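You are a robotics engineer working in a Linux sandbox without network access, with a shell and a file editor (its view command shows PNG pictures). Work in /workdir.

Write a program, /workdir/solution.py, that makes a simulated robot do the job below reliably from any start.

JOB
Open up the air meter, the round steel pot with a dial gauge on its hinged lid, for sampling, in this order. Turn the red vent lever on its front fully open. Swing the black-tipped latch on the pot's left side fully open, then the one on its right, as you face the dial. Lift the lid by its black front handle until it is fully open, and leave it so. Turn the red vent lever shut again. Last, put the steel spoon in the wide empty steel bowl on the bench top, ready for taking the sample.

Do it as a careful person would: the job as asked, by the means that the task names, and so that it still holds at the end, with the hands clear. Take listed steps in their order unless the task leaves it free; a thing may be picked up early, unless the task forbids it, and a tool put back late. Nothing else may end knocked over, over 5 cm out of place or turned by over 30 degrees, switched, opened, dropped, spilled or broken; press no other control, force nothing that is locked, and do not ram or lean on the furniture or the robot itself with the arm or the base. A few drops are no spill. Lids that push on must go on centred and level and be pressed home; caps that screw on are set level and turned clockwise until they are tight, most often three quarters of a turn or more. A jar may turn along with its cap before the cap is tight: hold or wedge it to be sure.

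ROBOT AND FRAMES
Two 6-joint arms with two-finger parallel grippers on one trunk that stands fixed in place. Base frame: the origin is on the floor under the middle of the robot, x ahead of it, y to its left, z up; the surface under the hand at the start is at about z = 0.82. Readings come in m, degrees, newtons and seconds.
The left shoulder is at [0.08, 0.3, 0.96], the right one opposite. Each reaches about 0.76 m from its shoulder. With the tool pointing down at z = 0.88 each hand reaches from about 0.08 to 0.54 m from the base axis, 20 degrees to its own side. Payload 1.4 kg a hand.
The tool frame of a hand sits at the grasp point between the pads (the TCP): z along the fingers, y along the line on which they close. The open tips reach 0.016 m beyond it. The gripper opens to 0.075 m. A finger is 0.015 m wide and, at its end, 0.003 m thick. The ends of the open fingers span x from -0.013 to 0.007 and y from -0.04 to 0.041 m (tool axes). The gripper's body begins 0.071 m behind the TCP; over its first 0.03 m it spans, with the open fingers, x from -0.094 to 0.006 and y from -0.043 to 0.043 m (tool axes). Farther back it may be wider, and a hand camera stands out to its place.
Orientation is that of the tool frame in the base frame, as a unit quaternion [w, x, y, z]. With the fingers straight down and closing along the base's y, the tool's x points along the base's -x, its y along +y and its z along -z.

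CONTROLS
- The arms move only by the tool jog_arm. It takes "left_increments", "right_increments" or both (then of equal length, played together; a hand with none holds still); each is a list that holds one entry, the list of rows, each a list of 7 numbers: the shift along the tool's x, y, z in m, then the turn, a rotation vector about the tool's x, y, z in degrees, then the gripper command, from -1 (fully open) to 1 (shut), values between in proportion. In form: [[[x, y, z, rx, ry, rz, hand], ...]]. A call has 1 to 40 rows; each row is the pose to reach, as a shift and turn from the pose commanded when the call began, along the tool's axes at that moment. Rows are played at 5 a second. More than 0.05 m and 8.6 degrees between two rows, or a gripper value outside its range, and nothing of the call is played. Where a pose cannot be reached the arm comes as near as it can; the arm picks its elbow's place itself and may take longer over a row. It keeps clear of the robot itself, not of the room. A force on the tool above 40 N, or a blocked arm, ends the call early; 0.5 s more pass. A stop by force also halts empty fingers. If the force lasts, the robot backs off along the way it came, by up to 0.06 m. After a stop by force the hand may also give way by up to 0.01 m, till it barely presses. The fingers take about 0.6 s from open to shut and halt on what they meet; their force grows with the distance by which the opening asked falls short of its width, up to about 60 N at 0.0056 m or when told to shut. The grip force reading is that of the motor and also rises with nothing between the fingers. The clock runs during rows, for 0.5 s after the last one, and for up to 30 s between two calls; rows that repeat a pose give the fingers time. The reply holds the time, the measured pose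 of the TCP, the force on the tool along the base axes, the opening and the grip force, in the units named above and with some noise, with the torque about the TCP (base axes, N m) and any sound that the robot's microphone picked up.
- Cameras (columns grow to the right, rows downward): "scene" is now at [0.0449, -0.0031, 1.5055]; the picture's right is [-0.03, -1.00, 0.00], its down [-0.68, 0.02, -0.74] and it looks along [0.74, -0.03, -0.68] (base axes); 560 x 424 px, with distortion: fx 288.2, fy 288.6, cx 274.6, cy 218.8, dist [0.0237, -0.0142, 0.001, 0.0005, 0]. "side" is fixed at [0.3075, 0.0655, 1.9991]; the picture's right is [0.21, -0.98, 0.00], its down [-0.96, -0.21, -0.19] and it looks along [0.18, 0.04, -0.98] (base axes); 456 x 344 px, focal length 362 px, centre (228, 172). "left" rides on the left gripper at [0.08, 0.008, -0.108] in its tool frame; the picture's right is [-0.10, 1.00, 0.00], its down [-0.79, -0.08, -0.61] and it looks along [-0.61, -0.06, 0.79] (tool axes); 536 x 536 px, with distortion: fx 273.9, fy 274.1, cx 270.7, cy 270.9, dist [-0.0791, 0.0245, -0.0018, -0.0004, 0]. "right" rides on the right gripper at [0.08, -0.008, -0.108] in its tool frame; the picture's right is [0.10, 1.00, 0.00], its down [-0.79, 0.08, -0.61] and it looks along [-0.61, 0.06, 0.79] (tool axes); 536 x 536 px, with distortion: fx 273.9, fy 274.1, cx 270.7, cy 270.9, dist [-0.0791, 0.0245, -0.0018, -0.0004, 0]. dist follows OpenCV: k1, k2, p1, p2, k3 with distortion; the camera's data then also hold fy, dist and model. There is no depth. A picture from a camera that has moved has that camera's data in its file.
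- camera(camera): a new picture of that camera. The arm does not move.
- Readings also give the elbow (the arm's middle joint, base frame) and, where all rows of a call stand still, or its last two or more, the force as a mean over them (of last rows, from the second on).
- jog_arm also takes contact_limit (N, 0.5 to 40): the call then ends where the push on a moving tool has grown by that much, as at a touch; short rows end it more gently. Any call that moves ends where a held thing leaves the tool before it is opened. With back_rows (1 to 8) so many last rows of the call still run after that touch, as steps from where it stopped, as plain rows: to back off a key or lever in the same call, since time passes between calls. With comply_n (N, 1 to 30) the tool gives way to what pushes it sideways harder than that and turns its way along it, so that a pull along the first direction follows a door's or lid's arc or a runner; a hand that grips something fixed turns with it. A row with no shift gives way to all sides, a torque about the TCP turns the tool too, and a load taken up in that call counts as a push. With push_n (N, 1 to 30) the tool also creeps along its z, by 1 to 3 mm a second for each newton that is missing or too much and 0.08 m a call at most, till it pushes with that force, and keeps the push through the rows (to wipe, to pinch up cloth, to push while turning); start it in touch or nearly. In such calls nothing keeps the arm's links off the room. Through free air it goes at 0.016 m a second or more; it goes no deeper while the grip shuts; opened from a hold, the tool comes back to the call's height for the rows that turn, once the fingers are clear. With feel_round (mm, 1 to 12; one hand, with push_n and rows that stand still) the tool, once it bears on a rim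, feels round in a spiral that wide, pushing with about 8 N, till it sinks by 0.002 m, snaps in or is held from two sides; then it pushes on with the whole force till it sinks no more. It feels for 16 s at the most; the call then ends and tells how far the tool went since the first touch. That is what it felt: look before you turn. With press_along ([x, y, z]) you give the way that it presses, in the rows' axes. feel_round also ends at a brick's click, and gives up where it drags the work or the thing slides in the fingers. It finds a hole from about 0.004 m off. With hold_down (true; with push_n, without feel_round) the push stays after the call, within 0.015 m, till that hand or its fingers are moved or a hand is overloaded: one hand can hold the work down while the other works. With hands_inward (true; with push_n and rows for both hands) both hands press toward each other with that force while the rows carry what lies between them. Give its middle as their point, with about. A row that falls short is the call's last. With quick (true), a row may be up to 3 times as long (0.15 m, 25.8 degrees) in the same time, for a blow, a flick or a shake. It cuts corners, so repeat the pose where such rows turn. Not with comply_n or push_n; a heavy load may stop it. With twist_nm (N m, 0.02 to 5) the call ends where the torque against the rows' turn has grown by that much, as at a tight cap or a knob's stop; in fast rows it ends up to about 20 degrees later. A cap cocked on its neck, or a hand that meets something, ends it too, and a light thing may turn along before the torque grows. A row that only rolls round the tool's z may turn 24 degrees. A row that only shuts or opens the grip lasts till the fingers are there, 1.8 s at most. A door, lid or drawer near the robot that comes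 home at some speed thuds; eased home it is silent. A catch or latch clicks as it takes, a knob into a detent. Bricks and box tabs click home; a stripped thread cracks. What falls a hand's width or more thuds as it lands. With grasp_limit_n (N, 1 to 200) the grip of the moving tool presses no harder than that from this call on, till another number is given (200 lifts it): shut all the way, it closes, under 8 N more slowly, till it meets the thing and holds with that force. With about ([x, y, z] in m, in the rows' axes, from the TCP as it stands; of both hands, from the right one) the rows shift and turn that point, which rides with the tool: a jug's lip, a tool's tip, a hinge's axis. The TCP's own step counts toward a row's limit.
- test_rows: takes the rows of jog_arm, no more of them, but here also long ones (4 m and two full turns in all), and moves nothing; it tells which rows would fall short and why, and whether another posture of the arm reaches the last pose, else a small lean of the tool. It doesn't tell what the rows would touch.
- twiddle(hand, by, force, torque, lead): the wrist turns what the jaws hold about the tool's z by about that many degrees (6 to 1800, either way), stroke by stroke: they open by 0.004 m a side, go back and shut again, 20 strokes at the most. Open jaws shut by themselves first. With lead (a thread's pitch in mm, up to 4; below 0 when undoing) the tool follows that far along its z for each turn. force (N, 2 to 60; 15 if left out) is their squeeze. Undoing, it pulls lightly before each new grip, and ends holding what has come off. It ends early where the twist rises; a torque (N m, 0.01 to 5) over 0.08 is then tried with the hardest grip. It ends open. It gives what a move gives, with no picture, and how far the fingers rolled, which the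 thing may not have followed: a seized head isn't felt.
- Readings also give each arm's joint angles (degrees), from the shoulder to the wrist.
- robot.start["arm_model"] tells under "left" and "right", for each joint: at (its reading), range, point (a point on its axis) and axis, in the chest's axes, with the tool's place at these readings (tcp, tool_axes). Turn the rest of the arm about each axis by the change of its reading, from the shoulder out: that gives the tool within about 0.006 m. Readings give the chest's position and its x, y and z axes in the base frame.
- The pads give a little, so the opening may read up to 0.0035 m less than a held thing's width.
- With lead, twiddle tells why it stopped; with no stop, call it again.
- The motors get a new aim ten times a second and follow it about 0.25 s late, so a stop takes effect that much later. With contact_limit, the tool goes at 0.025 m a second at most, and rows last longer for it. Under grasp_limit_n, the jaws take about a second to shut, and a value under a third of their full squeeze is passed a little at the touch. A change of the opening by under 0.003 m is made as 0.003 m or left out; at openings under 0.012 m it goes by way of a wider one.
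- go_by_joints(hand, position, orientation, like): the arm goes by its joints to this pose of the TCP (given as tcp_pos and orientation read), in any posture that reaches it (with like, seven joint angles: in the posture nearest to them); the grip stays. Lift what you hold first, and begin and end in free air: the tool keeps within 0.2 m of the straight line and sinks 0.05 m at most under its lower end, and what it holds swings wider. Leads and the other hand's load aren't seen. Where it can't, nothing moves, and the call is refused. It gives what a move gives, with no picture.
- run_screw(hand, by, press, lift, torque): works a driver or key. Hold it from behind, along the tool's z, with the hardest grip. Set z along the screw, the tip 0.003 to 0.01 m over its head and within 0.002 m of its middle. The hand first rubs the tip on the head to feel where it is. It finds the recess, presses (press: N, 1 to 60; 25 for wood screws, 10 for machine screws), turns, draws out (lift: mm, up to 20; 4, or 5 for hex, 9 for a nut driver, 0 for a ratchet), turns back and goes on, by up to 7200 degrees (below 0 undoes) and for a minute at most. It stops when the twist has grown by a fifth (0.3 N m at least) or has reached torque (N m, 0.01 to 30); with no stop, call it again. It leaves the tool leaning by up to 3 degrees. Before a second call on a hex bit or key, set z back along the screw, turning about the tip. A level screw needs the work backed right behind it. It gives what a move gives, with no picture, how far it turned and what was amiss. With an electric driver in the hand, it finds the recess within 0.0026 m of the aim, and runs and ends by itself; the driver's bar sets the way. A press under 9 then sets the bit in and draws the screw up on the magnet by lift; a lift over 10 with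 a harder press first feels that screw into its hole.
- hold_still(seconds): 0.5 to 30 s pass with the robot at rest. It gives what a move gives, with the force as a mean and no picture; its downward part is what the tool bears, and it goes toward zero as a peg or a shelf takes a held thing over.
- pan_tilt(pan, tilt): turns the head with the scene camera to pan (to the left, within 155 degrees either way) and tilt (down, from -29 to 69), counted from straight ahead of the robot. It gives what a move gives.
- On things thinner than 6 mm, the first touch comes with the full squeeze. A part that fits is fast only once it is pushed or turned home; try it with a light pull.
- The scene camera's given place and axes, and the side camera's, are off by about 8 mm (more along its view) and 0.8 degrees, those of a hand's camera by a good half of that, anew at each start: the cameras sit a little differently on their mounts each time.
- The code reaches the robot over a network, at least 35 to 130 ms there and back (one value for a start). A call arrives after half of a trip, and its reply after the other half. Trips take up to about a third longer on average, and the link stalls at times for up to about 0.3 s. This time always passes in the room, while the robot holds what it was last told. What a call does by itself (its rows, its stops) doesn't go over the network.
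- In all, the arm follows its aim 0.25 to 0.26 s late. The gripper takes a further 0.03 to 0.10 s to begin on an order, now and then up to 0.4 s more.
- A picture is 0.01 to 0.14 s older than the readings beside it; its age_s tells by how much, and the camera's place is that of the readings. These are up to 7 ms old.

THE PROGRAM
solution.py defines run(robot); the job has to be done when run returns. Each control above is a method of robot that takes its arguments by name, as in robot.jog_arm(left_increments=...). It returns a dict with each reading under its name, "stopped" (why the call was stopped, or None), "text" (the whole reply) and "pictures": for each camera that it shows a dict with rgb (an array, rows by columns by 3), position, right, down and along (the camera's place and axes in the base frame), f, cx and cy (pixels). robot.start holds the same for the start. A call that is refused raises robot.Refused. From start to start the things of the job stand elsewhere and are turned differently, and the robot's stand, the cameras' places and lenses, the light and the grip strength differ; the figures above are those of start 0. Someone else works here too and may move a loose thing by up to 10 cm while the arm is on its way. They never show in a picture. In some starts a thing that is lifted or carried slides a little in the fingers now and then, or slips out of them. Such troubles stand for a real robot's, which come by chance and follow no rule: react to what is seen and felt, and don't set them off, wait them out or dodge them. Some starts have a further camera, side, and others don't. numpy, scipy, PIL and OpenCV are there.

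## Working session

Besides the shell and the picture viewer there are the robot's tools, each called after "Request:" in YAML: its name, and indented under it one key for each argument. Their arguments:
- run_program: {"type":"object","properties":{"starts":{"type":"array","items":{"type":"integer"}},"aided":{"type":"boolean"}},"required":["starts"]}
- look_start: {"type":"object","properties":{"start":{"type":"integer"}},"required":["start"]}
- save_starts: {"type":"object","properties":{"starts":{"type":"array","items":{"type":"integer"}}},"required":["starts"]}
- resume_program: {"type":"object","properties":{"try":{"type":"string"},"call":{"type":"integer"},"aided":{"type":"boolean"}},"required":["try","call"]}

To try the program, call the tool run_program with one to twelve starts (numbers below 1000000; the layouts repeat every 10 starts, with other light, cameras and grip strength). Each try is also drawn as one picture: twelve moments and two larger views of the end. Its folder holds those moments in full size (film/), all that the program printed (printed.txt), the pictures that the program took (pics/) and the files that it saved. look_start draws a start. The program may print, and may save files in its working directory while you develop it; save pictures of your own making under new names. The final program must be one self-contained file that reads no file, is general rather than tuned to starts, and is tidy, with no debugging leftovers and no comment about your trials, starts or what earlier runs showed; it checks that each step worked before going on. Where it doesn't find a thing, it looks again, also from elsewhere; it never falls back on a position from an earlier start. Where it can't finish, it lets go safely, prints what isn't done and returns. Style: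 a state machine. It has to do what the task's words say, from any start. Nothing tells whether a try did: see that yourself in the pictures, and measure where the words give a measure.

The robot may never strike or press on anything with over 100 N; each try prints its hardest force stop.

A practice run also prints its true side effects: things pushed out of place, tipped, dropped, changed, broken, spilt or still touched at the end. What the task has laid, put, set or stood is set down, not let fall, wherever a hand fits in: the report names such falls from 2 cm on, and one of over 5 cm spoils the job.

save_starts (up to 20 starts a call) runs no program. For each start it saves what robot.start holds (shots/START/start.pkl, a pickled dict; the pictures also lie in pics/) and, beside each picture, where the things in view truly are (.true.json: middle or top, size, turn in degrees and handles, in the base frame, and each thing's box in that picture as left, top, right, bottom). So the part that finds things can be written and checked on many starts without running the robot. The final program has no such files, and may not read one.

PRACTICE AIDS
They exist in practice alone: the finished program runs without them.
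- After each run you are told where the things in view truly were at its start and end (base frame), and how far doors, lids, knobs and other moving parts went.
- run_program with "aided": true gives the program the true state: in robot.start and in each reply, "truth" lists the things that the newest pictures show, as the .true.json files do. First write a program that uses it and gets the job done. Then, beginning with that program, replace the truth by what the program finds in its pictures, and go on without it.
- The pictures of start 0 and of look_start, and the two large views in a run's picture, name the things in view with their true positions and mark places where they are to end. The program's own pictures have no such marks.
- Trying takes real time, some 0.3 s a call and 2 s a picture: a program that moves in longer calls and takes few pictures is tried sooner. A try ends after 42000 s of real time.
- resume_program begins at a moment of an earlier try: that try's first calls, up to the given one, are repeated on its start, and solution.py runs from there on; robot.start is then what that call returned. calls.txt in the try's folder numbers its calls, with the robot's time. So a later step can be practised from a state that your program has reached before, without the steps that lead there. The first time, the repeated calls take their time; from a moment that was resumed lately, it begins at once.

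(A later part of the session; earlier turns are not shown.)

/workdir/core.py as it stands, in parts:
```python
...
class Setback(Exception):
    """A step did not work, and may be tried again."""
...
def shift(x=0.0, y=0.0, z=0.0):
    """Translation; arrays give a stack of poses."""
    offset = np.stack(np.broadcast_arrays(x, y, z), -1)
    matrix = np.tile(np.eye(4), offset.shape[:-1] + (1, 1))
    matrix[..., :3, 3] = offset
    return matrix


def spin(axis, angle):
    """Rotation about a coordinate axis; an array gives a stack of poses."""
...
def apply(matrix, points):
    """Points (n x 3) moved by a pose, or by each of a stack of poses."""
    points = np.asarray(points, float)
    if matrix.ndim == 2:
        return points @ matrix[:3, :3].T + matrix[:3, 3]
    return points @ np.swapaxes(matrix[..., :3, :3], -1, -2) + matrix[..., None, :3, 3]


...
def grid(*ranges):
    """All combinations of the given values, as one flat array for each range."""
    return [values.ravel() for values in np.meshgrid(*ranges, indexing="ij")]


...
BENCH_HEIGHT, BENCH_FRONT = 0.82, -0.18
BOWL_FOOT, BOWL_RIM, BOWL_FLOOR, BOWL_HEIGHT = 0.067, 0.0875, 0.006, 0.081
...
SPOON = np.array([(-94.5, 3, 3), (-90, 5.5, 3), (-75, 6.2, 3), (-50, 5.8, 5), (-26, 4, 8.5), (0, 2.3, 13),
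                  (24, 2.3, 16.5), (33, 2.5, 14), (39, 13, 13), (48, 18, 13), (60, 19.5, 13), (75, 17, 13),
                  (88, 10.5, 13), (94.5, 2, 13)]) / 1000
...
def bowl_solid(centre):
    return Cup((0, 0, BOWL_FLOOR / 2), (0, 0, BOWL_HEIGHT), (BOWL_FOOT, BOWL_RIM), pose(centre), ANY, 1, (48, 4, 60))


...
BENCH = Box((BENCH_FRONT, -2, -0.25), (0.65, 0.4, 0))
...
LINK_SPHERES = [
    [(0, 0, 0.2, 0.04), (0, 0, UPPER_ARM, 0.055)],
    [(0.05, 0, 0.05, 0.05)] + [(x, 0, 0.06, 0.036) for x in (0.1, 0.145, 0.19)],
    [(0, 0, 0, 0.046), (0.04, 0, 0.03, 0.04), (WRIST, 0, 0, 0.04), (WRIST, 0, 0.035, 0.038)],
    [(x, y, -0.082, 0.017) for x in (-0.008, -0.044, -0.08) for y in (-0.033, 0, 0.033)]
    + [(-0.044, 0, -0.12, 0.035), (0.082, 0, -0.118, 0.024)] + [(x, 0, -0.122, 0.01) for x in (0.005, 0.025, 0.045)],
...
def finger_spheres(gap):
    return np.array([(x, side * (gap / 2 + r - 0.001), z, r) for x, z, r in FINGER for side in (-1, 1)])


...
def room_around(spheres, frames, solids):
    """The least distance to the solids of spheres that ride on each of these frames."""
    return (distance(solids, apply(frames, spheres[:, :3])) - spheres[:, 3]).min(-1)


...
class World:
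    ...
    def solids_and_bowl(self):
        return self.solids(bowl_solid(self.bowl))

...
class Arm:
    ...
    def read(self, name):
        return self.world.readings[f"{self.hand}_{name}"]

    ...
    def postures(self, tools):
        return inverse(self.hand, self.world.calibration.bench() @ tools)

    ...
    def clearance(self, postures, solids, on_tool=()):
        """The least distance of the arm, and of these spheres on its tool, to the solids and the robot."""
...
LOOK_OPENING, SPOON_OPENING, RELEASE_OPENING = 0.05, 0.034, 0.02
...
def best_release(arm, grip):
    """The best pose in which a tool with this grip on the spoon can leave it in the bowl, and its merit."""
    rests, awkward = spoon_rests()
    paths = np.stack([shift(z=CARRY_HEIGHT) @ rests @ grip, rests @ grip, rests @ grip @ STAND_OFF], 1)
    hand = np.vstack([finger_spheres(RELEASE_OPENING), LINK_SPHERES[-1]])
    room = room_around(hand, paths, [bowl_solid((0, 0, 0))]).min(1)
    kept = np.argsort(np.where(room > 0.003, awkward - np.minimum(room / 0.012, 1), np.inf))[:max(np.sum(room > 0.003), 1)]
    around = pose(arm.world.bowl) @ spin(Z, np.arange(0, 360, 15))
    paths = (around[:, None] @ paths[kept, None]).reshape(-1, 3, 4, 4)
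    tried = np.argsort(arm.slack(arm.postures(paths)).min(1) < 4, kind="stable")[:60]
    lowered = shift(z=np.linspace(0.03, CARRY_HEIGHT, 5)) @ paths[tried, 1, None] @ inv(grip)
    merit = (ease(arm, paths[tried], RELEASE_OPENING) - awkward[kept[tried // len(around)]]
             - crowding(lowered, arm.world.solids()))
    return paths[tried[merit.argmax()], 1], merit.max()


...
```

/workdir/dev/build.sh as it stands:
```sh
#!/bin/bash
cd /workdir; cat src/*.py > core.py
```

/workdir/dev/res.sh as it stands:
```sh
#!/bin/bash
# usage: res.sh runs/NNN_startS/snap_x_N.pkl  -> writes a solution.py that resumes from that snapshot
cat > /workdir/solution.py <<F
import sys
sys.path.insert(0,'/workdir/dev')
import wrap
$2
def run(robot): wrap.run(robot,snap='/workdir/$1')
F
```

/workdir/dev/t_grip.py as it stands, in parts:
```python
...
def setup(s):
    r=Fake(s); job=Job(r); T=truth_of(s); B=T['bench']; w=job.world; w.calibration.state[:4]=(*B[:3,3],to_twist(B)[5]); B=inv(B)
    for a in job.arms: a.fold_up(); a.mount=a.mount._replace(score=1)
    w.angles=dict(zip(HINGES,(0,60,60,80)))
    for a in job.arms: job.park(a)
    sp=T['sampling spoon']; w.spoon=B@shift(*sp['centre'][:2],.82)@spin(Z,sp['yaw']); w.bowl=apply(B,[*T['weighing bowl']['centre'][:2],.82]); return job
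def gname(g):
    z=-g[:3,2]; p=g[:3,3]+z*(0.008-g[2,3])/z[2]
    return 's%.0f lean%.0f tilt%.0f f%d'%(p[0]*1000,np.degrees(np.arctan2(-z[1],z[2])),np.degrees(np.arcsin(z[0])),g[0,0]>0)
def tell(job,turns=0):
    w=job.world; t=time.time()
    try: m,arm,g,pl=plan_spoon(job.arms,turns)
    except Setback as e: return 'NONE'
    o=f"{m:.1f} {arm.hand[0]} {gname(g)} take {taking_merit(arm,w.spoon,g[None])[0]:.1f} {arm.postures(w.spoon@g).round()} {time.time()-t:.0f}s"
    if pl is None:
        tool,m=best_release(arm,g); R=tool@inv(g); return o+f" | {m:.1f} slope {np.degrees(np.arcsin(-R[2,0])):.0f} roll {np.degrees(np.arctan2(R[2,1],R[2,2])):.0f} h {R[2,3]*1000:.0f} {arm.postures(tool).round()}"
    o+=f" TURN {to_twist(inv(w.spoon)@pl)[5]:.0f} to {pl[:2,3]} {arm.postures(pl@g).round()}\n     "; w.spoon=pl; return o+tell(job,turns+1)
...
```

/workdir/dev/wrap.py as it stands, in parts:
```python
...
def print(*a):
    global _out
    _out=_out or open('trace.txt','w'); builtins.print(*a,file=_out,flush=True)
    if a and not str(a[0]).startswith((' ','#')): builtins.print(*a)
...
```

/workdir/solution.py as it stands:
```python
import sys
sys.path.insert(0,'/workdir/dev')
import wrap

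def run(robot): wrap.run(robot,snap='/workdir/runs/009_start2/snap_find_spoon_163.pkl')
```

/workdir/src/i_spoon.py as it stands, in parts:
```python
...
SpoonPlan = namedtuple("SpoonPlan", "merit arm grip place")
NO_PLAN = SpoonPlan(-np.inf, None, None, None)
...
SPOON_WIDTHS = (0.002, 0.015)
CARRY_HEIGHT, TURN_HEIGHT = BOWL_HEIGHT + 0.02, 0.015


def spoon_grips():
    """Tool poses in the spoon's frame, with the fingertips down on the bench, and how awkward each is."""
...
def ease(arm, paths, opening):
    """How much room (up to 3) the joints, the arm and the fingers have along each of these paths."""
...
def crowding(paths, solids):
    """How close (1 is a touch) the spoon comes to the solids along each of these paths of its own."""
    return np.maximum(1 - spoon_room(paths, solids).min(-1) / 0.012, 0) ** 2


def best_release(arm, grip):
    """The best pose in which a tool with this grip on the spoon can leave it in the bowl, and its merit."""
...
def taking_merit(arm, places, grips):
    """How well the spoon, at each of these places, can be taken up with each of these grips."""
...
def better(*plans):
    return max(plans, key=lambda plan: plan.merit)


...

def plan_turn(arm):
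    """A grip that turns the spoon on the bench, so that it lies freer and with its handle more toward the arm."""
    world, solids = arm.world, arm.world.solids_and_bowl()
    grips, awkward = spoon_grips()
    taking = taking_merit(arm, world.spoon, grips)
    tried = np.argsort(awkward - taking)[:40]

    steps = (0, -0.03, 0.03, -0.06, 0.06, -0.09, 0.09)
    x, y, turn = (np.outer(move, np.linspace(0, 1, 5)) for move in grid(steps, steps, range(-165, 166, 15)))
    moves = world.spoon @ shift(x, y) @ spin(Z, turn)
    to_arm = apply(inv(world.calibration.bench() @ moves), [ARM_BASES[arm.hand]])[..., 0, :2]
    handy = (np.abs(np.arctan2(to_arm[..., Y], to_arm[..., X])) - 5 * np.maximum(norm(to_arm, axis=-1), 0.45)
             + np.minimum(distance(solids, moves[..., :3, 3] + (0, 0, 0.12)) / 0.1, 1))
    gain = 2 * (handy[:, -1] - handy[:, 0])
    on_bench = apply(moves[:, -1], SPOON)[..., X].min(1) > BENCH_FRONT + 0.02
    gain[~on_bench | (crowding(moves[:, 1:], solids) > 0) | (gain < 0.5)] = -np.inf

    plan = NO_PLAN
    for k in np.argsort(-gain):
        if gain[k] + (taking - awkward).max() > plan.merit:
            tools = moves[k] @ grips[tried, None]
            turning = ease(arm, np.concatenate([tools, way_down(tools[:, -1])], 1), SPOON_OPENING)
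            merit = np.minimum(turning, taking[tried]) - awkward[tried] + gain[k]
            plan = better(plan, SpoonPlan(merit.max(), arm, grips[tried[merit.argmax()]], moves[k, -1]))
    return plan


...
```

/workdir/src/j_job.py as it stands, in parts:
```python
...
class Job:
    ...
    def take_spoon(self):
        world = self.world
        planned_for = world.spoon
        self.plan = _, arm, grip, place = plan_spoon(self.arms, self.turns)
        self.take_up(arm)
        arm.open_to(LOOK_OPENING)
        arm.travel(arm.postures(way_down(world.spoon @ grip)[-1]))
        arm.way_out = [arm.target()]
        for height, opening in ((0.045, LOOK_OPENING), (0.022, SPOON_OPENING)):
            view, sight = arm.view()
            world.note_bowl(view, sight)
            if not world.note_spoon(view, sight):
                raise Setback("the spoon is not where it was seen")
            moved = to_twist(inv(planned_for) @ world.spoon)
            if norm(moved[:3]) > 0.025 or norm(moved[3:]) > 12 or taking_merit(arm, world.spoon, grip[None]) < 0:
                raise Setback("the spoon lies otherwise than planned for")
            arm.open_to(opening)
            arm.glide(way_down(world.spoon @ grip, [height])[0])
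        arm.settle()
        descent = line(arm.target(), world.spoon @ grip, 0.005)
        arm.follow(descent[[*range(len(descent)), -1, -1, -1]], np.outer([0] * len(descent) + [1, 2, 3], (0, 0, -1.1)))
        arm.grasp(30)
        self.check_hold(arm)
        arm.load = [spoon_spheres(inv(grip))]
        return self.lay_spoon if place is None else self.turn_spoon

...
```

```bash
cd /workdir && python - <<'E'
p='src/i_spoon.py'; s=open(p).read()
a=s.index('def plan_turn')
s=s[:a]+'''def plan_with_turns(arm):
    """The first step of the best way into the bowl on which the spoon may be put down and taken anew twice."""
    steps = (0, -0.04, 0.04, -0.08, 0.08)
    x, y, turn = (np.outer(move, np.linspace(0, 1, 7)) for move in grid(steps, steps, np.r_[0:180:15, -165:0:15]))
    moves = shift(x, y) @ arm.world.spoon @ spin(Z, turn)
    crowded = crowding(moves[:, 1:, None], arm.world.solids_and_bowl())
    from_edge = apply(moves[:, -1], SPOON[3:])[..., X].min(1) - BENCH_FRONT
    kept = np.union1d(0, np.flatnonzero((crowded[:, -1] == 0) & (from_edge > 0.02)))
    moves, hindered = moves[kept], crowded[kept].max(1) > 0.25

    grips, awkward = spoon_grips()
    into_bowl = np.array([best_release(arm, grip)[1] for grip in grips])
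    at_place = np.array([taking_merit(arm, place, grips) for place in moves[:, -1]])
    held = into_bowl - awkward
    for _ in range(2):
        put_down = at_place + (at_place + held).max(1, keepdims=True) - TURN_COST
        held = np.maximum(into_bowl, put_down.max(0)) - awkward
    merit = np.where(hindered[:, None], -np.inf, at_place[0] - awkward + put_down)

    for move, grip in zip(*np.unravel_index(np.argsort(-merit, axis=None)[:200], merit.shape)):
        if merit[move, grip] + ease(arm, moves[None, move] @ grips[grip], SPOON_WIDTHS[1])[0] > -np.inf:
            return SpoonPlan(merit[move, grip], arm, grips[grip], moves[move, -1])
    return NO_PLAN


def plan_spoon(arms, may_turn):
    plan = better(*map(plan_directly, arms))
    if plan.merit < 2.5 and may_turn:
        plan = better(plan, *map(plan_with_turns, arms))
    if plan is NO_PLAN:
        raise Setback("no arm can take the spoon to the bowl")
    return plan


'''
s=s.replace("CARRY_HEIGHT, TURN_HEIGHT = BOWL_HEIGHT + 0.02, 0.015\n","CARRY_HEIGHT, TURN_HEIGHT = BOWL_HEIGHT + 0.02, 0.015\nTURN_COST = 5.6\n")
open(p,'w').write(s)
E
sed -i 's/plan_spoon(self.arms, self.turns)/plan_spoon(self.arms, self.turns < 4)/' src/j_job.py
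dev/build.sh; cd dev; sed -i 's/plan_spoon(job.arms,turns)/plan_spoon(job.arms,turns<4)/' t_grip.py;  python t_grip.py 3 4 | sed 's/\. / /g; s/  */ /g'; cat > d9.py <<'E'
from t_grip import *
for s in (3,4):
    job=setup(s); arm=job.arms[0]; w=job.world
    grips, awkward = spoon_grips(); R=[best_release(arm, grip) for grip in grips]; laying=np.array([r[1] for r in R])-awkward
    for k in np.argsort(-laying)[:24:2]:
        T=R[k][0]@inv(grips[k]); print(s,gname(grips[k]),'%.1f aw %.1f'%(laying[k],awkward[k]),f"slope {np.degrees(np.arcsin(-T[2,0])):.0f} roll {np.degrees(np.arctan2(T[2,1],T[2,2])):.0f} h {apply(T,[0,0,.009])[2]*1000:.0f}",arm.postures(R[k][0]).round())
E
python d9.py | sed 's/\. / /g; s/  */ /g'
```

```text
3 2.7 l s9 lean-12 tilt36 f1 take 2.4 [ 13 59 54 38 25 -17.] 14s TURN -45 to [-0.085 -0.222] [13 45 80 17 -1 21.]
 3.2 l s-14 lean-12 tilt36 f1 take 3.0 [12 51 71 21 -0 20.] 0s | 0.5 slope 41 roll -0 h 69 [ -2 64 57 -19 -3 10.]
4 1.8 l s10 lean25 tilt27 f1 take 3.0 [ 14 51 70 22 -1 -44.] 15s TURN 45 to [-0.079 -0.258] [ 6 57 57 41 27 -91.]
 3.1 l s10 lean25 tilt-0 f0 take 3.0 [ 6 58 57 41 0 89.] 14s TURN 45 to [-0.159 -0.218] [ 0 53 64 46 19 41.]
 3.6 l s-16 lean12 tilt-14 f0 take 3.0 [ 9 44 77 41 -2 48.] 12s TURN 15 to [-0.119 -0.138] [19 43 78 40 -1 43.]
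 3.8 l s-16 lean12 tilt-14 f0 take 3.0 [19 43 78 40 -1 43.] 12s TURN -15 to [-0.159 -0.138] [18 35 92 35 -5 56.]
 0.8 l s-11 lean25 tilt-27 f1 take 2.1 [ 31 26 123 -2 -17 -110.] 1s | -0.9 slope 39 roll 60 h 75 [ 1 59 62 -9 24 -65.]
3 s-54 lean0 tilt-27 f1 1.3 aw 0.4 slope 36 roll -75 h 67 [-9 51 71 -4 -5 64.]
3 s-33 lean12 tilt-27 f1 1.2 aw 0.3 slope 36 roll 60 h 66 [ 2 53 68 -1 13 -69.]
3 s-33 lean-12 tilt-27 f1 1.2 aw 0.3 slope 36 roll -60 h 66 [-7 54 66 -0 -8 67.]
3 s-33 lean12 tilt-14 f1 1.2 aw 0.2 slope 41 roll 60 h 73 [ 1 55 67 -8 14 -57.]
3 s-33 lean0 tilt-14 f1 1.0 aw 0.1 slope 41 roll -75 h 74 [ -6 55 67 -12 -7 54.]
3 s-39 lean0 tilt-45 f0 0.7 aw 0.4 slope 36 roll 75 h 67 [-6 53 69 4 13 99.]
3 s-54 lean-12 tilt-14 f1 0.7 aw 1.0 slope 36 roll -60 h 66 [-9 54 68 -9 -4 58.]
3 s-54 lean12 tilt-14 f1 0.6 aw 1.0 slope 36 roll 60 h 66 [ 4 53 70 -10 9 -60.]
3 s-55 lean12 tilt-27 f1 0.6 aw 1.1 slope 36 roll 60 h 66 [ 4 50 71 -0 11 -68.]
3 s-33 lean-25 tilt-27 f1 0.5 aw 1.1 slope 41 roll -60 h 73 [ -7 52 74 -15 -5 55.]
3 s-33 lean25 tilt-27 f1 0.5 aw 1.1 slope 36 roll 45 h 65 [ 2 53 67 2 13 -71.]
3 s-33 lean-25 tilt-14 f1 0.4 aw 1.0 slope 41 roll -45 h 72 [ -6 55 64 -5 -11 56.]
4 s-54 lean0 tilt-14 f1 0.7 aw 0.4 slope 36 roll -75 h 67 [ -1 59 60 -7 -24 66.]
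4 s-33 lean-12 tilt-27 f1 0.7 aw 0.3 slope 41 roll -75 h 74 [ 1 59 61 -8 -25 63.]
4 s-55 lean-12 tilt-27 f1 0.6 aw 1.1 slope 36 roll -75 h 67 [ -6 57 66 -16 -3 59.]
4 s-54 lean-12 tilt-14 f1 0.4 aw 1.0 slope 41 roll -75 h 74 [ -1 58 68 -24 -19 54.]
4 s-54 lean0 tilt-27 f1 0.2 aw 0.4 slope 31 roll 75 h 69 [ 3 54 66 -3 22 -78.]
4 s-61 lean0 tilt-45 f0 -0.0 aw 0.6 slope 31 roll 75 h 69 [ 0 55 65 2 7 100.]
4 s-33 lean-25 tilt-27 f1 -0.1 aw 1.1 slope 41 roll -60 h 73 [ 2 59 59 -5 -26 65.]
4 s-33 lean-12 tilt-14 f1 -0.1 aw 0.2 slope 44 roll -75 h 78 [ -1 59 66 -23 -21 52.]
4 s-61 lean12 tilt-45 f0 -0.4 aw 1.3 slope 36 roll 75 h 67 [ -5 57 66 -4 24 103.]
4 s-33 lean0 tilt-14 f1 -0.5 aw 0.1 slope 36 roll 75 h 75 [ 2 62 55 -5 24 -66.]
4 s-53 lean-12 tilt0 f1 -0.6 aw 1.0 slope 41 roll -75 h 74 [ -3 63 67 -38 -14 50.]
4 s-33 lean25 tilt-14 f1 -0.8 aw 1.0 slope 41 roll 60 h 81 [ 2 60 64 -20 20 -55.]
```

```bash
cd /workdir/dev && cat > d9.py <<'E'
from t_grip import *
def rests():
    off_centre, roll, steeper, higher = grid((0.058, 0.045), range(-75, 76, 15), (0, 5, 10,15,20,25,30), (0, 0.01))
    slope = np.degrees(np.arctan2(BOWL_HEIGHT, BOWL_RIM + off_centre)) + 1.5 + steeper
    tip_height = BOWL_FLOOR + 0.003 + 0.004 * np.abs(np.sin(np.radians(roll))) + higher
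    at_tip = shift(off_centre, 0, tip_height) @ spin(Y, slope) @ spin(X, roll)
    awkward = np.abs(roll) / 100 + steeper / 15 + (0.058 - off_centre) / 0.02 + higher / 0.008
    return at_tip @ shift(-SPOON[-1, X], 0, -SPOON[-1, Z]), awkward
core.spoon_rests=rests
for s in (3,4):
    job=setup(s); arm=job.arms[0]; w=job.world
    grips, awkward = spoon_grips(); tk=taking_merit(arm,w.spoon,grips); u=tk>0; grips=grips[u]; awkward=awkward[u]; tk=tk[u]
    R=[best_release(arm, grip) for grip in grips]; laying=np.array([r[1] for r in R])-awkward+tk
    for k in np.argsort(-laying)[:8]:
        T=R[k][0]@inv(grips[k]); q=arm.postures(R[k][0]); sol=w.solids_and_bowl()
        print(s,gname(grips[k]),'%.1f tk %.1f aw %.1f'%(laying[k],tk[k],awkward[k]),f"slope {np.degrees(np.arcsin(-T[2,0])):.0f} roll {np.degrees(np.arctan2(T[2,1],T[2,2])):.0f} h {apply(T,[0,0,.009])[2]*1000:.0f} tip {apply(T,[.0945,0,.013])[2]*1000:.0f}",q.round(),'a%.0f f%.0f'%(arm.clearance(q,sol+[BENCH])*1000,room_around(finger_spheres(.02),R[k][0],sol)*1000))
E
python d9.py | sed 's/\. / /g; s/  */ /g'
```

```text
3 s-15 lean-25 tilt45 f1 -inf tk 2.3 aw 0.6 slope 36 roll 15 h 72 tip 20 [ 2 67 54 -22 -25 12.] a-5 f31
3 s-15 lean-12 tilt45 f1 -inf tk 2.0 aw 0.4 slope 36 roll -0 h 71 tip 19 [ 1 67 55 -23 -23 13.] a-6 f31
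3 s6 lean-40 tilt45 f1 -inf tk 1.8 aw 1.2 slope 31 roll -75 h 60 tip 13 [ 9 104 31 -134 -52 -6.] a-46 f-6
3 s9 lean-25 tilt36 f1 -inf tk 1.9 aw 0.7 slope 38 roll 30 h 76 tip 21 [ -1 65 55 -14 -3 -3.] a2 f29
3 s7 lean-25 tilt45 f1 -inf tk 2.5 aw 0.8 slope 31 roll -75 h 60 tip 13 [ 11 101 31 -139 -62 -25.] a-64 f-9
3 s9 lean-12 tilt36 f1 -inf tk 2.4 aw 0.5 slope 36 roll 15 h 72 tip 20 [ 2 65 53 -9 -19 4.] a3 f21
3 s8 lean-12 tilt45 f1 -inf tk 2.6 aw 0.6 slope 31 roll -75 h 60 tip 13 [ 12 98 31 -151 -69 -48.] a-47 f-10
3 s10 lean0 tilt36 f1 -inf tk 2.0 aw 0.4 slope 36 roll 0 h 71 tip 19 [ 1 65 55 -10 -15 5.] a3 f23
4 s-14 lean25 tilt27 f1 2.3 tk 2.8 aw 0.4 slope 56 roll -15 h 86 tip 10 [ -0 67 53 -23 6 -6.] a7 f22
4 s-14 lean12 tilt27 f1 1.6 tk 2.0 aw 0.2 slope 56 roll -15 h 86 tip 10 [ 0 67 52 -22 3 1.] a8 f25
4 s12 lean25 tilt14 f1 1.3 tk 2.5 aw 0.5 slope 61 roll -15 h 90 tip 10 [ -0 64 56 -15 5 -6.] a9 f7
4 s-32 lean12 tilt36 f1 1.2 tk 2.7 aw 0.4 slope 56 roll 0 h 95 tip 19 [ 0 69 53 -34 5 -7.] a7 f37
4 s-14 lean40 tilt27 f1 1.1 tk 2.6 aw 1.3 slope 56 roll -30 h 87 tip 11 [ -0 67 54 -24 6 -6.] a9 f23
4 s10 lean40 tilt27 f1 0.4 tk 2.9 aw 1.0 slope 51 roll -45 h 93 tip 22 [ -1 67 52 -16 5 2.] a6 f14
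4 s-32 lean25 tilt36 f1 0.3 tk 2.7 aw 1.2 slope 56 roll -15 h 96 tip 20 [ -0 69 54 -34 7 -5.] a8 f37
4 s-31 lean0 tilt45 f1 -inf tk 2.4 aw 0.4 slope 31 roll -75 h 60 tip 13 [ 2 89 37 -50 -32 51.] a-17 f-7
```

```bash
cd /workdir && python - <<'E'
p='src/i_spoon.py'; s=open(p).read()
s=s.replace('''    hand = np.vstack([finger_spheres(RELEASE_OPENING), LINK_SPHERES[-1]])
    room = room_around(hand, paths, [bowl_solid((0, 0, 0))]).min(1)
''','''    hand = np.vstack([finger_spheres(RELEASE_OPENING), np.add(LINK_SPHERES[-1], (0, 0, 0, 0.004))])
    room = room_around(hand, paths, [bowl_solid((0, 0, 0)), BENCH]).min(1)
''')
open(p,'w').write(s)
E
dev/build.sh; ls runs/010_start2/*.pkl; tail -3 runs/010_start2/calls.txt; head -2 runs/010_start2/calls.txt; dev/res.sh runs/010_start2/snap_lay_spoon_179.pkl "from core import *
import core
def rests():
    off_centre, roll, steeper, higher = grid((0.058,), range(-30, 31, 15), (27,), (0,))
    slope = np.degrees(np.arctan2(BOWL_HEIGHT, BOWL_RIM + off_centre)) + 1.5 + steeper
    at_tip = shift(off_centre, 0, BOWL_FLOOR+0*roll) @ spin(Y, slope) @ spin(X, roll)
    return at_tip @ shift(-SPOON[-1, X], 0, -SPOON[-1, Z]), np.abs(roll) / 100
core.spoon_rests=rests"
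```

```text
runs/010_start2/log.pkl
runs/010_start2/snap_find_spoon_163.pkl
runs/010_start2/snap_lay_spoon_179.pkl
runs/010_start2/snap_take_spoon_166.pkl
194 317.0 s jog_arm
195 318.1 s pan_tilt
196 318.2 s camera
1 0.9 s go_by_joints
2 3.4 s jog_arm
```

```bash
cd /workdir && ls && ls src dev && wc -l src/*.py && cat solution.py
```

```text
__pycache__
core.py
dev
pics
runs
shots
solution.py
src
start0
tmp
dev:
__pycache__
ba.py
build.sh
crop.py
d1.py
d2.py
d3.py
d4.py
d5.py
d6.py
d7.py
d8.py
d9.py
dump.py
explore.py
explore2.py
explore3.py
fake.py
fit0.py
grip_fit.py
k0.py
kin.py
mkscene.py
mont.py
rb.py
replay.py
res.sh
show.sh
sol_dev.py
stiff.py
t_grip.py
t_loose.py
t_meter.py
tab.py
top.py
util.py
vis.py
wrap.py

src:
a_geometry.py
b_solids.py
c_things.py
d_kinematics.py
e_vision.py
f_loose.py
g_control.py
h_plans.py
i_spoon.py
j_job.py
   88 src/a_geometry.py
  143 src/b_solids.py
  102 src/c_things.py
   91 src/d_kinematics.py
  269 src/e_vision.py
   99 src/f_loose.py
  318 src/g_control.py
  107 src/h_plans.py
  138 src/i_spoon.py
  197 src/j_job.py
 1552 total
import sys
sys.path.insert(0,'/workdir/dev')
import wrap
from core import *
import core
def rests():
    off_centre, roll, steeper, higher = grid((0.058,), range(-30, 31, 15), (27,), (0,))
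    slope = np.degrees(np.arctan2(BOWL_HEIGHT, BOWL_RIM + off_centre)) + 1.5 + steeper
    at_tip = shift(off_centre, 0, BOWL_FLOOR+0*roll) @ spin(Y, slope) @ spin(X, roll)
    return at_tip @ shift(-SPOON[-1, X], 0, -SPOON[-1, Z]), np.abs(roll) / 100
core.spoon_rests=rests
def run(robot): wrap.run(robot,snap='/workdir/runs/010_start2/snap_lay_spoon_179.pkl')
```

```bash
cd /workdir && cat src/j_job.py src/i_spoon.py
```

```text
# ---------------------------------------------------------------- the job

class Job:
    """The state machine. A state is a method that returns the next state, or raises Setback."""

    ATTEMPTS = 4

    def __init__(self, robot):
        self.robot = robot
        self.world = World(robot)
        self.arms = list(self.world.arms.values())
        self.working = None
        self.plan, self.turns = NO_PLAN, 0

    def run(self):
        state, setbacks = self.find_meter, Counter()
        while state:
            try:
                state = state()
            except (Setback, self.robot.Refused) as trouble:
                print(f"{state.__name__}: {trouble}")
                setbacks[state.__name__] += 1
                return

    # ---- states

    def find_meter(self):
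        for arm in self.arms:
            arm.fold_up()
        first_pan, first_tilt = self.robot.start["head pan, tilt"]
        for pan, tilt in ((first_pan, first_tilt), (0, 40), (45, 35), (-45, 35), (85, 40), (-85, 40)):
            self.robot.pan_tilt(pan=pan, tilt=tilt)
            view = self.world.scene_view()
            fit = search_meter(view, self.world.angles)
            if fit.score > GOOD_FIT:
                bench = view.pose @ fit.sight
                self.world.calibration.state[:4] = (*bench[:2, 3], BENCH_HEIGHT, to_twist(bench)[5])
                return self.open_vent
        raise Setback("the air meter is not to be seen")

    def open_vent(self):
        self.work("vent lever", LEVER, 90)
        return self.open_left_latch

    def open_left_latch(self):
        self.open_latch("left latch")
        return self.open_right_latch

    def open_right_latch(self):
        self.open_latch("right latch")
        return self.open_lid

    def open_lid(self):
        self.work("lid", LID, 80)
        return self.shut_vent

    def shut_vent(self):
        self.work("vent lever", LEVER, 0)
        return self.find_spoon

    def find_spoon(self):
        world = self.world
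        self.park(self.working)
        view, sight = world.survey((0, -0.2, 0.1))
        if world.note_bowl(view, sight) and world.note_spoon(view, sight):
            return self.take_spoon
        raise Setback("the spoon or the bowl is not to be seen")

    def take_spoon(self):
        world = self.world
        planned_for = world.spoon
        self.plan = _, arm, grip, place = plan_spoon(self.arms, self.turns < 4)
        self.take_up(arm)
        arm.open_to(LOOK_OPENING)
        arm.travel(arm.postures(way_down(world.spoon @ grip)[-1]))
        arm.way_out = [arm.target()]
        for height, opening in ((0.045, LOOK_OPENING), (0.022, SPOON_OPENING)):
            view, sight = arm.view()
            world.note_bowl(view, sight)
            if not world.note_spoon(view, sight):
                raise Setback("the spoon is not where it was seen")
            moved = to_twist(inv(planned_for) @ world.spoon)
            if norm(moved[:3]) > 0.025 or norm(moved[3:]) > 12 or taking_merit(arm, world.spoon, grip[None]) < 0:
                raise Setback("the spoon lies otherwise than planned for")
            arm.open_to(opening)
            arm.glide(way_down(world.spoon @ grip, [height])[0])
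        arm.settle()
        descent = line(arm.target(), world.spoon @ grip, 0.005)
        arm.follow(descent[[*range(len(descent)), -1, -1, -1]], np.outer([0] * len(descent) + [1, 2, 3], (0, 0, -1.1)))
        arm.grasp(30)
        self.check_hold(arm)
        arm.load = [spoon_spheres(inv(grip))]
        return self.lay_spoon if place is None else self.turn_spoon

    def turn_spoon(self):
        _, arm, grip, place = self.plan
        arm.glide(shift(z=TURN_HEIGHT) @ self.world.spoon @ grip)
        arm.follow(shift(z=TURN_HEIGHT) @ line(self.world.spoon, place, 0.01) @ grip)
        arm.way_out = [way_down(arm.tool())[-1]]
        self.check_hold(arm)
        arm.glide(place @ grip, 0.005)
        arm.open_to(SPOON_OPENING)
        arm.load, self.world.spoon = [], place
        self.turns += 1
        arm.withdraw()
        return self.take_spoon

    def lay_spoon(self):
        world = self.world
        _, arm, grip, _ = self.plan
        arm.withdraw()
        for _ in range(3):
            self.check_hold(arm)
            planned_for = world.bowl
            release, merit = best_release(arm, grip)
            if merit == -np.inf:
                raise Setback("the spoon can't be brought into the bowl as it is held")
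            arm.travel(arm.postures(shift(z=CARRY_HEIGHT) @ release))
            if not (world.note_bowl(*arm.view()) or world.note_bowl(*world.survey(world.bowl))):
                raise Setback("the bowl is not where it was seen")
            if norm(world.bowl - planned_for) < 0.02:
                break
        release = pose(world.bowl - planned_for) @ release
        arm.way_out = [arm.target()]
        arm.glide(shift(z=0.02) @ release)
        arm.settle()
        arm.glide(release, 0.005)
        self.check_hold(arm)
        world.note_bowl(*arm.view())
        arm.open_to(RELEASE_OPENING)
        arm.load = []
        arm.glide(release @ STAND_OFF, 0.007)
        arm.withdraw()
        arm.open_to(WIDEST)
        arm.view()
        self.park(arm)
        world.survey((0, -0.2, 0.1))

    def check_hold(self, arm):
        if not SPOON_WIDTHS[0] < arm.read("finger_gap") < SPOON_WIDTHS[1]:
            raise Setback("the spoon is not in the fingers")

    # ---- steps

    def park(self, arm):
        x, y, _ = self.world.calibration.bench()[:3, 3]
        aside = 25 if arm.hand == "left" else -35
        arm.travel(np.r_[np.degrees(np.arctan2(y, x)) + aside, FOLDED[1:]])

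    def take_up(self, arm):
        """Let this arm do the next work: park the other, and calibrate this one from a safe distance."""
        if self.working not in (None, arm):
            self.park(self.working)
        self.working = arm
        x, y, _ = self.world.calibration.bench()[:3, 3] - ARM_BASES[arm.hand]
        for turn, pitch in ((0, 35), (10, 45), (-10, 28)):
            if not arm.calibrated:
                arm.travel(np.array([np.degrees(np.arctan2(y, x)) + turn, -32, 122, pitch, 0, 0]))
                arm.open_to(WIDEST)
                arm.look_at("lid")
        if not arm.calibrated:
            raise Setback(f"the {arm.hand} hand's camera does not show the meter")

    def open_latch(self, part):
        if self.world.angles[part] < 20:
            self.work(part, SHUT_LATCH, 28, accepted=(20, 60))
        self.work(part, LOOSE_LATCH, 60)

    def work(self, part, handling, goal, accepted=None):
        """Move a hinged part to the goal angle, and see that it is there."""
        world = self.world
        least, most = accepted or (goal - 2.5, goal + 2.5)
        arm = choose_way(world, part, handling, goal, self.arms).arm
        self.take_up(arm)
        way = choose_way(world, part, handling, goal, [arm])
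        arm.travel(arm.postures(way.tool(world.angles[part]) @ STAND_OFF))
        arm.open_to(WIDEST)
        arm.look_at(part)
        start = world.angles[part]
        arm.open_to(handling.opening)
        arm.glide(way.tool(start) @ shift(z=-0.035))
        arm.settle(0.004)
        arm.glide(way.tool(start), 0.007)
        arm.settle()
        if handling.widths[0] < arm.grasp(handling.squeeze) < handling.widths[1]:
            world.angles[part] = way.lead(start, goal)
            arm.relax()
        arm.open_to(handling.opening)
        arm.glide(arm.target() @ STAND_OFF)
        arm.open_to(WIDEST)
        arm.look_at(part)
        if not least <= world.angles[part] <= most:
            raise Setback(f"the {part} stands at {world.angles[part]:.0f} degrees, not at {goal}")


def run(robot):
    Job(robot).run()
# ---------------------------------------------------------------- ways to take and lay the spoon

# place: where on the bench the spoon is to be put down for a better grip; None if it goes to the bowl.
SpoonPlan = namedtuple("SpoonPlan", "merit arm grip place")
NO_PLAN = SpoonPlan(-np.inf, None, None, None)
LOOK_OPENING, SPOON_OPENING, RELEASE_OPENING = 0.05, 0.034, 0.02
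SPOON_WIDTHS = (0.002, 0.015)
CARRY_HEIGHT, TURN_HEIGHT = BOWL_HEIGHT + 0.02, 0.015
TURN_COST = 5.6


def spoon_grips():
    """Tool poses in the spoon's frame, with the fingertips down on the bench, and how awkward each is."""
    along, lean, tilt, flip = grid((-0.055, -0.035, -0.015, 0.012), (-40, -25, -12, 0, 12, 25, 40),
                                   (-45, -36, -27, -14, 0, 14, 27, 36, 45), (0, 180))
    half_width, height = (np.interp(along, SPOON[:, X], SPOON[:, column]) for column in (Y, Z))
    grips = shift(along, 0, height) @ spin(X, lean) @ spin(Y, tilt) @ aim(flip, 90) @ shift(0.002)
    fingers = finger_spheres(0.006)
    grips = grips @ shift(z=-room_around(fingers[fingers[:, Z] > 0], grips, [BENCH]) / grips[:, Z, Z])
    bite = height - (2 * half_width + 0.003) * np.abs(np.tan(np.radians(lean)))
    sound = (bite > 0.001) & (room_around(fingers[fingers[:, Z] < -0.02], grips, [BENCH]) > 0.002)
    awkward = ((along + 0.02) / 0.07) ** 2 + (lean / 50) ** 2 + (tilt / 80) ** 2 + np.maximum(1 - bite / 0.005, 0)
    return grips[sound], awkward[sound]


def spoon_rests():
    """Poses of the spoon with its head on the bowl's floor and its handle over the rim, and how awkward each is."""
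    off_centre, roll, steeper, higher = grid((0.056, 0.04), range(-75, 76, 15), (0, 5, 10), (0, 0.008, 0.016))
    slope = np.degrees(np.arctan2(BOWL_HEIGHT, BOWL_RIM + off_centre)) + 1.5 + steeper
    tip_height = BOWL_FLOOR + 0.003 + 0.004 * np.abs(np.sin(np.radians(roll))) + higher
    at_tip = shift(off_centre, 0, tip_height) @ spin(Y, slope) @ spin(X, roll)
    awkward = np.abs(roll) / 100 + steeper / 15 + (0.056 - off_centre) / 0.015 + higher / 0.01
    return at_tip @ shift(-SPOON[-1, X], 0, -SPOON[-1, Z]), awkward


def way_down(tools, heights=np.linspace(0, CARRY_HEIGHT, 4)):
    """For each tool pose, those behind it on the fingers' line that lie so much higher."""
    return tools[..., None, :, :] @ shift(z=np.divide(heights, tools[..., Z, Z, None]))


def ease(arm, paths, opening):
    """How much room (up to 3) the joints, the arm and the fingers have along each of these paths."""
    solids = arm.world.solids_and_bowl()
    postures = arm.postures(paths)
    spare = arm.slack(postures).min(-1)
    usable = spare > 0
    by_arm = arm.clearance(postures[usable], solids + [BENCH]).min(-1)
    by_fingers = room_around(finger_spheres(opening), paths[usable], solids).min(-1)
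    merit = np.full(usable.shape, -np.inf)
    merit[usable] = np.where((by_arm < 0.006) | (by_fingers < 0.003), -np.inf,
                             np.minimum(spare[usable] / 18, 1) + np.minimum(by_arm / 0.025, 1)
                             + np.minimum(by_fingers / 0.012, 1) - np.abs(postures[usable][..., 4]).max(-1) / 150)
    return merit


def spoon_room(places, solids):
    return room_around(spoon_spheres(np.eye(4)), places, solids)


def crowding(paths, solids):
    """How close (1 is a touch) the spoon comes to the solids along each of these paths of its own."""
    return np.maximum(1 - spoon_room(paths, solids).min(-1) / 0.012, 0) ** 2


def best_release(arm, grip):
    """The best pose in which a tool with this grip on the spoon can leave it in the bowl, and its merit."""
    rests, awkward = spoon_rests()
    paths = np.stack([shift(z=CARRY_HEIGHT) @ rests @ grip, rests @ grip, rests @ grip @ STAND_OFF], 1)
    hand = np.vstack([finger_spheres(RELEASE_OPENING), np.add(LINK_SPHERES[-1], (0, 0, 0, 0.004))])
    room = room_around(hand, paths, [bowl_solid((0, 0, 0)), BENCH]).min(1)
    kept = np.argsort(np.where(room > 0.003, awkward - np.minimum(room / 0.012, 1), np.inf))[:max(np.sum(room > 0.003), 1)]
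    around = pose(arm.world.bowl) @ spin(Z, np.arange(0, 360, 15))
    paths = (around[:, None] @ paths[kept, None]).reshape(-1, 3, 4, 4)
    tried = np.argsort(arm.slack(arm.postures(paths)).min(1) < 4, kind="stable")[:60]
    lowered = shift(z=np.linspace(0.03, CARRY_HEIGHT, 5)) @ paths[tried, 1, None] @ inv(grip)
    merit = (ease(arm, paths[tried], RELEASE_OPENING) - awkward[kept[tried // len(around)]]
             - crowding(lowered, arm.world.solids()))
    return paths[tried[merit.argmax()], 1], merit.max()


def taking_merit(arm, places, grips):
    """How well the spoon, at each of these places, can be taken up with each of these grips."""
    paths = way_down(places[..., None, :, :] @ grips)
    merit = ease(arm, paths, SPOON_OPENING)
    lifted = (paths @ inv(grips)[:, None])[merit > -np.inf, 1:]
    merit[merit > -np.inf] -= crowding(lifted, arm.world.solids_and_bowl())
    return merit


def better(*plans):
    return max(plans, key=lambda plan: plan.merit)


def plan_directly(arm):
    """The grip with the most room, both where the spoon lies and in the bowl."""
    grips, awkward = spoon_grips()
    taking = taking_merit(arm, arm.world.spoon, grips) - awkward
    plan = NO_PLAN
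    for k in np.argsort(-taking)[:40]:
        if taking[k] + 2.7 > plan.merit:
            plan = better(plan, SpoonPlan(taking[k] + best_release(arm, grips[k])[1], arm, grips[k], None))
    return plan


def plan_with_turns(arm):
    """The first step of the best way into the bowl on which the spoon may be put down and taken anew twice."""
    steps = (0, -0.04, 0.04, -0.08, 0.08)
    x, y, turn = (np.outer(move, np.linspace(0, 1, 7)) for move in grid(steps, steps, np.r_[0:180:15, -165:0:15]))
    moves = shift(x, y) @ arm.world.spoon @ spin(Z, turn)
    crowded = crowding(moves[:, 1:, None], arm.world.solids_and_bowl())
    from_edge = apply(moves[:, -1], SPOON[3:])[..., X].min(1) - BENCH_FRONT
    kept = np.union1d(0, np.flatnonzero((crowded[:, -1] == 0) & (from_edge > 0.02)))
    moves, hindered = moves[kept], crowded[kept].max(1) > 0.25

    grips, awkward = spoon_grips()
    into_bowl = np.array([best_release(arm, grip)[1] for grip in grips])
    at_place = np.array([taking_merit(arm, place, grips) for place in moves[:, -1]])
    held = into_bowl - awkward
    for _ in range(2):
        put_down = at_place + (at_place + held).max(1, keepdims=True) - TURN_COST
        held = np.maximum(into_bowl, put_down.max(0)) - awkward
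    merit = np.where(hindered[:, None], -np.inf, at_place[0] - awkward + put_down)

    for move, grip in zip(*np.unravel_index(np.argsort(-merit, axis=None)[:200], merit.shape)):
        if merit[move, grip] + ease(arm, moves[None, move] @ grips[grip], SPOON_WIDTHS[1])[0] > -np.inf:
            return SpoonPlan(merit[move, grip], arm, grips[grip], moves[move, -1])
    return NO_PLAN


def plan_spoon(arms, may_turn):
    plan = better(*map(plan_directly, arms))
    if plan.merit < 2.5 and may_turn:
        plan = better(plan, *map(plan_with_turns, arms))
    if plan is NO_PLAN:
        raise Setback("no arm can take the spoon to the bowl")
    return plan
```

Request:
resume_program:
  try: "010_start2"
  call: 179
  aided: true

```text
start 2: the program ran to its end; ended at 318 s after 15 calls; force stops 0; side effects: none; picture: runs/011_start2/film.png
truly, at the start (base frame, m): air content meter petcock middle [0.437, 0.05, 0.983], turned to 0.0 degrees (shut 0.0, open 90.0); air content meter left clamp middle [0.58, 0.184, 1.016], turned to 0.0 degrees (shut 0.0, open 60.0); air content meter right clamp middle [0.58, -0.084, 1.016], turned to 0.0 degrees (shut 0.0, open 60.0); air content meter lid middle [0.577, 0.048, 1.082], turned to -0.0 degrees (shut 0.0, open 80.0); sampling spoon middle [0.522, -0.15, 0.829], turned 10.0 degrees; weighing bowl middle [0.578, -0.337, 0.86], turned 61.0 degrees; rag middle [0.614, 0.31, 0.826], its own corners [[0.607, 0.36, 0.821], [0.527, 0.297, 0.821], [0.576, 0.235, 0.821], [0.706, 0.276, 0.821]], 68% lying open; air content meter main valve button middle [0.54, 0.115, 1.095], slid to -0.0 (shut 0.0, open 0.004); island south second drawer middle [0.537, -0.5, 0.673], slid to 0.0 (shut 0.0, open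 0.26); island south first drawer middle [0.537, 0.05, 0.673], slid to 0.0 (shut 0.0, open 0.26); air content meter gauge needle middle [0.522, 0.055, 1.16], turned to -0.0 degrees (shut 0.0, open 270.0)
truly, at the end (base frame, m): air content meter petcock middle [0.437, 0.05, 0.983], turned to -0.0 degrees (shut 0.0, open 90.0); air content meter left clamp middle [0.58, 0.233, 0.969], turned to 60.0 degrees (shut 0.0, open 60.0); air content meter right clamp middle [0.58, -0.133, 0.969], turned to 60.0 degrees (shut 0.0, open 60.0); air content meter lid middle [0.716, 0.048, 1.194], turned to 80.0 degrees (shut 0.0, open 80.0); sampling spoon middle [0.583, -0.318, 0.872], turned -94.0 degrees; weighing bowl middle [0.578, -0.337, 0.86], turned 61.0 degrees; rag middle [0.614, 0.31, 0.826], its own corners [[0.607, 0.36, 0.821], [0.527, 0.297, 0.821], [0.576, 0.235, 0.821], [0.706, 0.276, 0.821]], 68% lying open; island south second drawer middle [0.537, -0.5, 0.673], slid to 0.0 (shut 0.0, open 0.26)
truly, parts that move: air content meter petcock turns from 0 (shut) to 90 (open) degrees: 0 at the start, 0 to 0 on the way, -0 at the end; air content meter left clamp turns from 0 (shut) to 60 (open) degrees: 0 at the start, 0 to 60 on the way, 60 at the end; air content meter right clamp turns from 0 (shut) to 60 (open) degrees: 0 at the start, 0 to 60 on the way, 60 at the end; air content meter lid turns from 0 (shut) to 80 (open) degrees: -0 at the start, -0 to 80 on the way, 80 at the end; air content meter main valve button slides from 0 (shut) to 4 (open) mm: -0 at the start, -0 to -0 on the way, -0 at the end; island south second drawer slides from 0 (shut) to 260 (open) mm: 0 at the start, 0 to 0 on the way, 0 at the end; island south first drawer slides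 from 0 (shut) to 260 (open) mm: 0 at the start, 0 to 0 on the way, 0 at the end; air content meter gauge needle turns from 0 (shut) to 270 (open) degrees: -0 at the start, -0 to -0 on the way, -0 at the end
```

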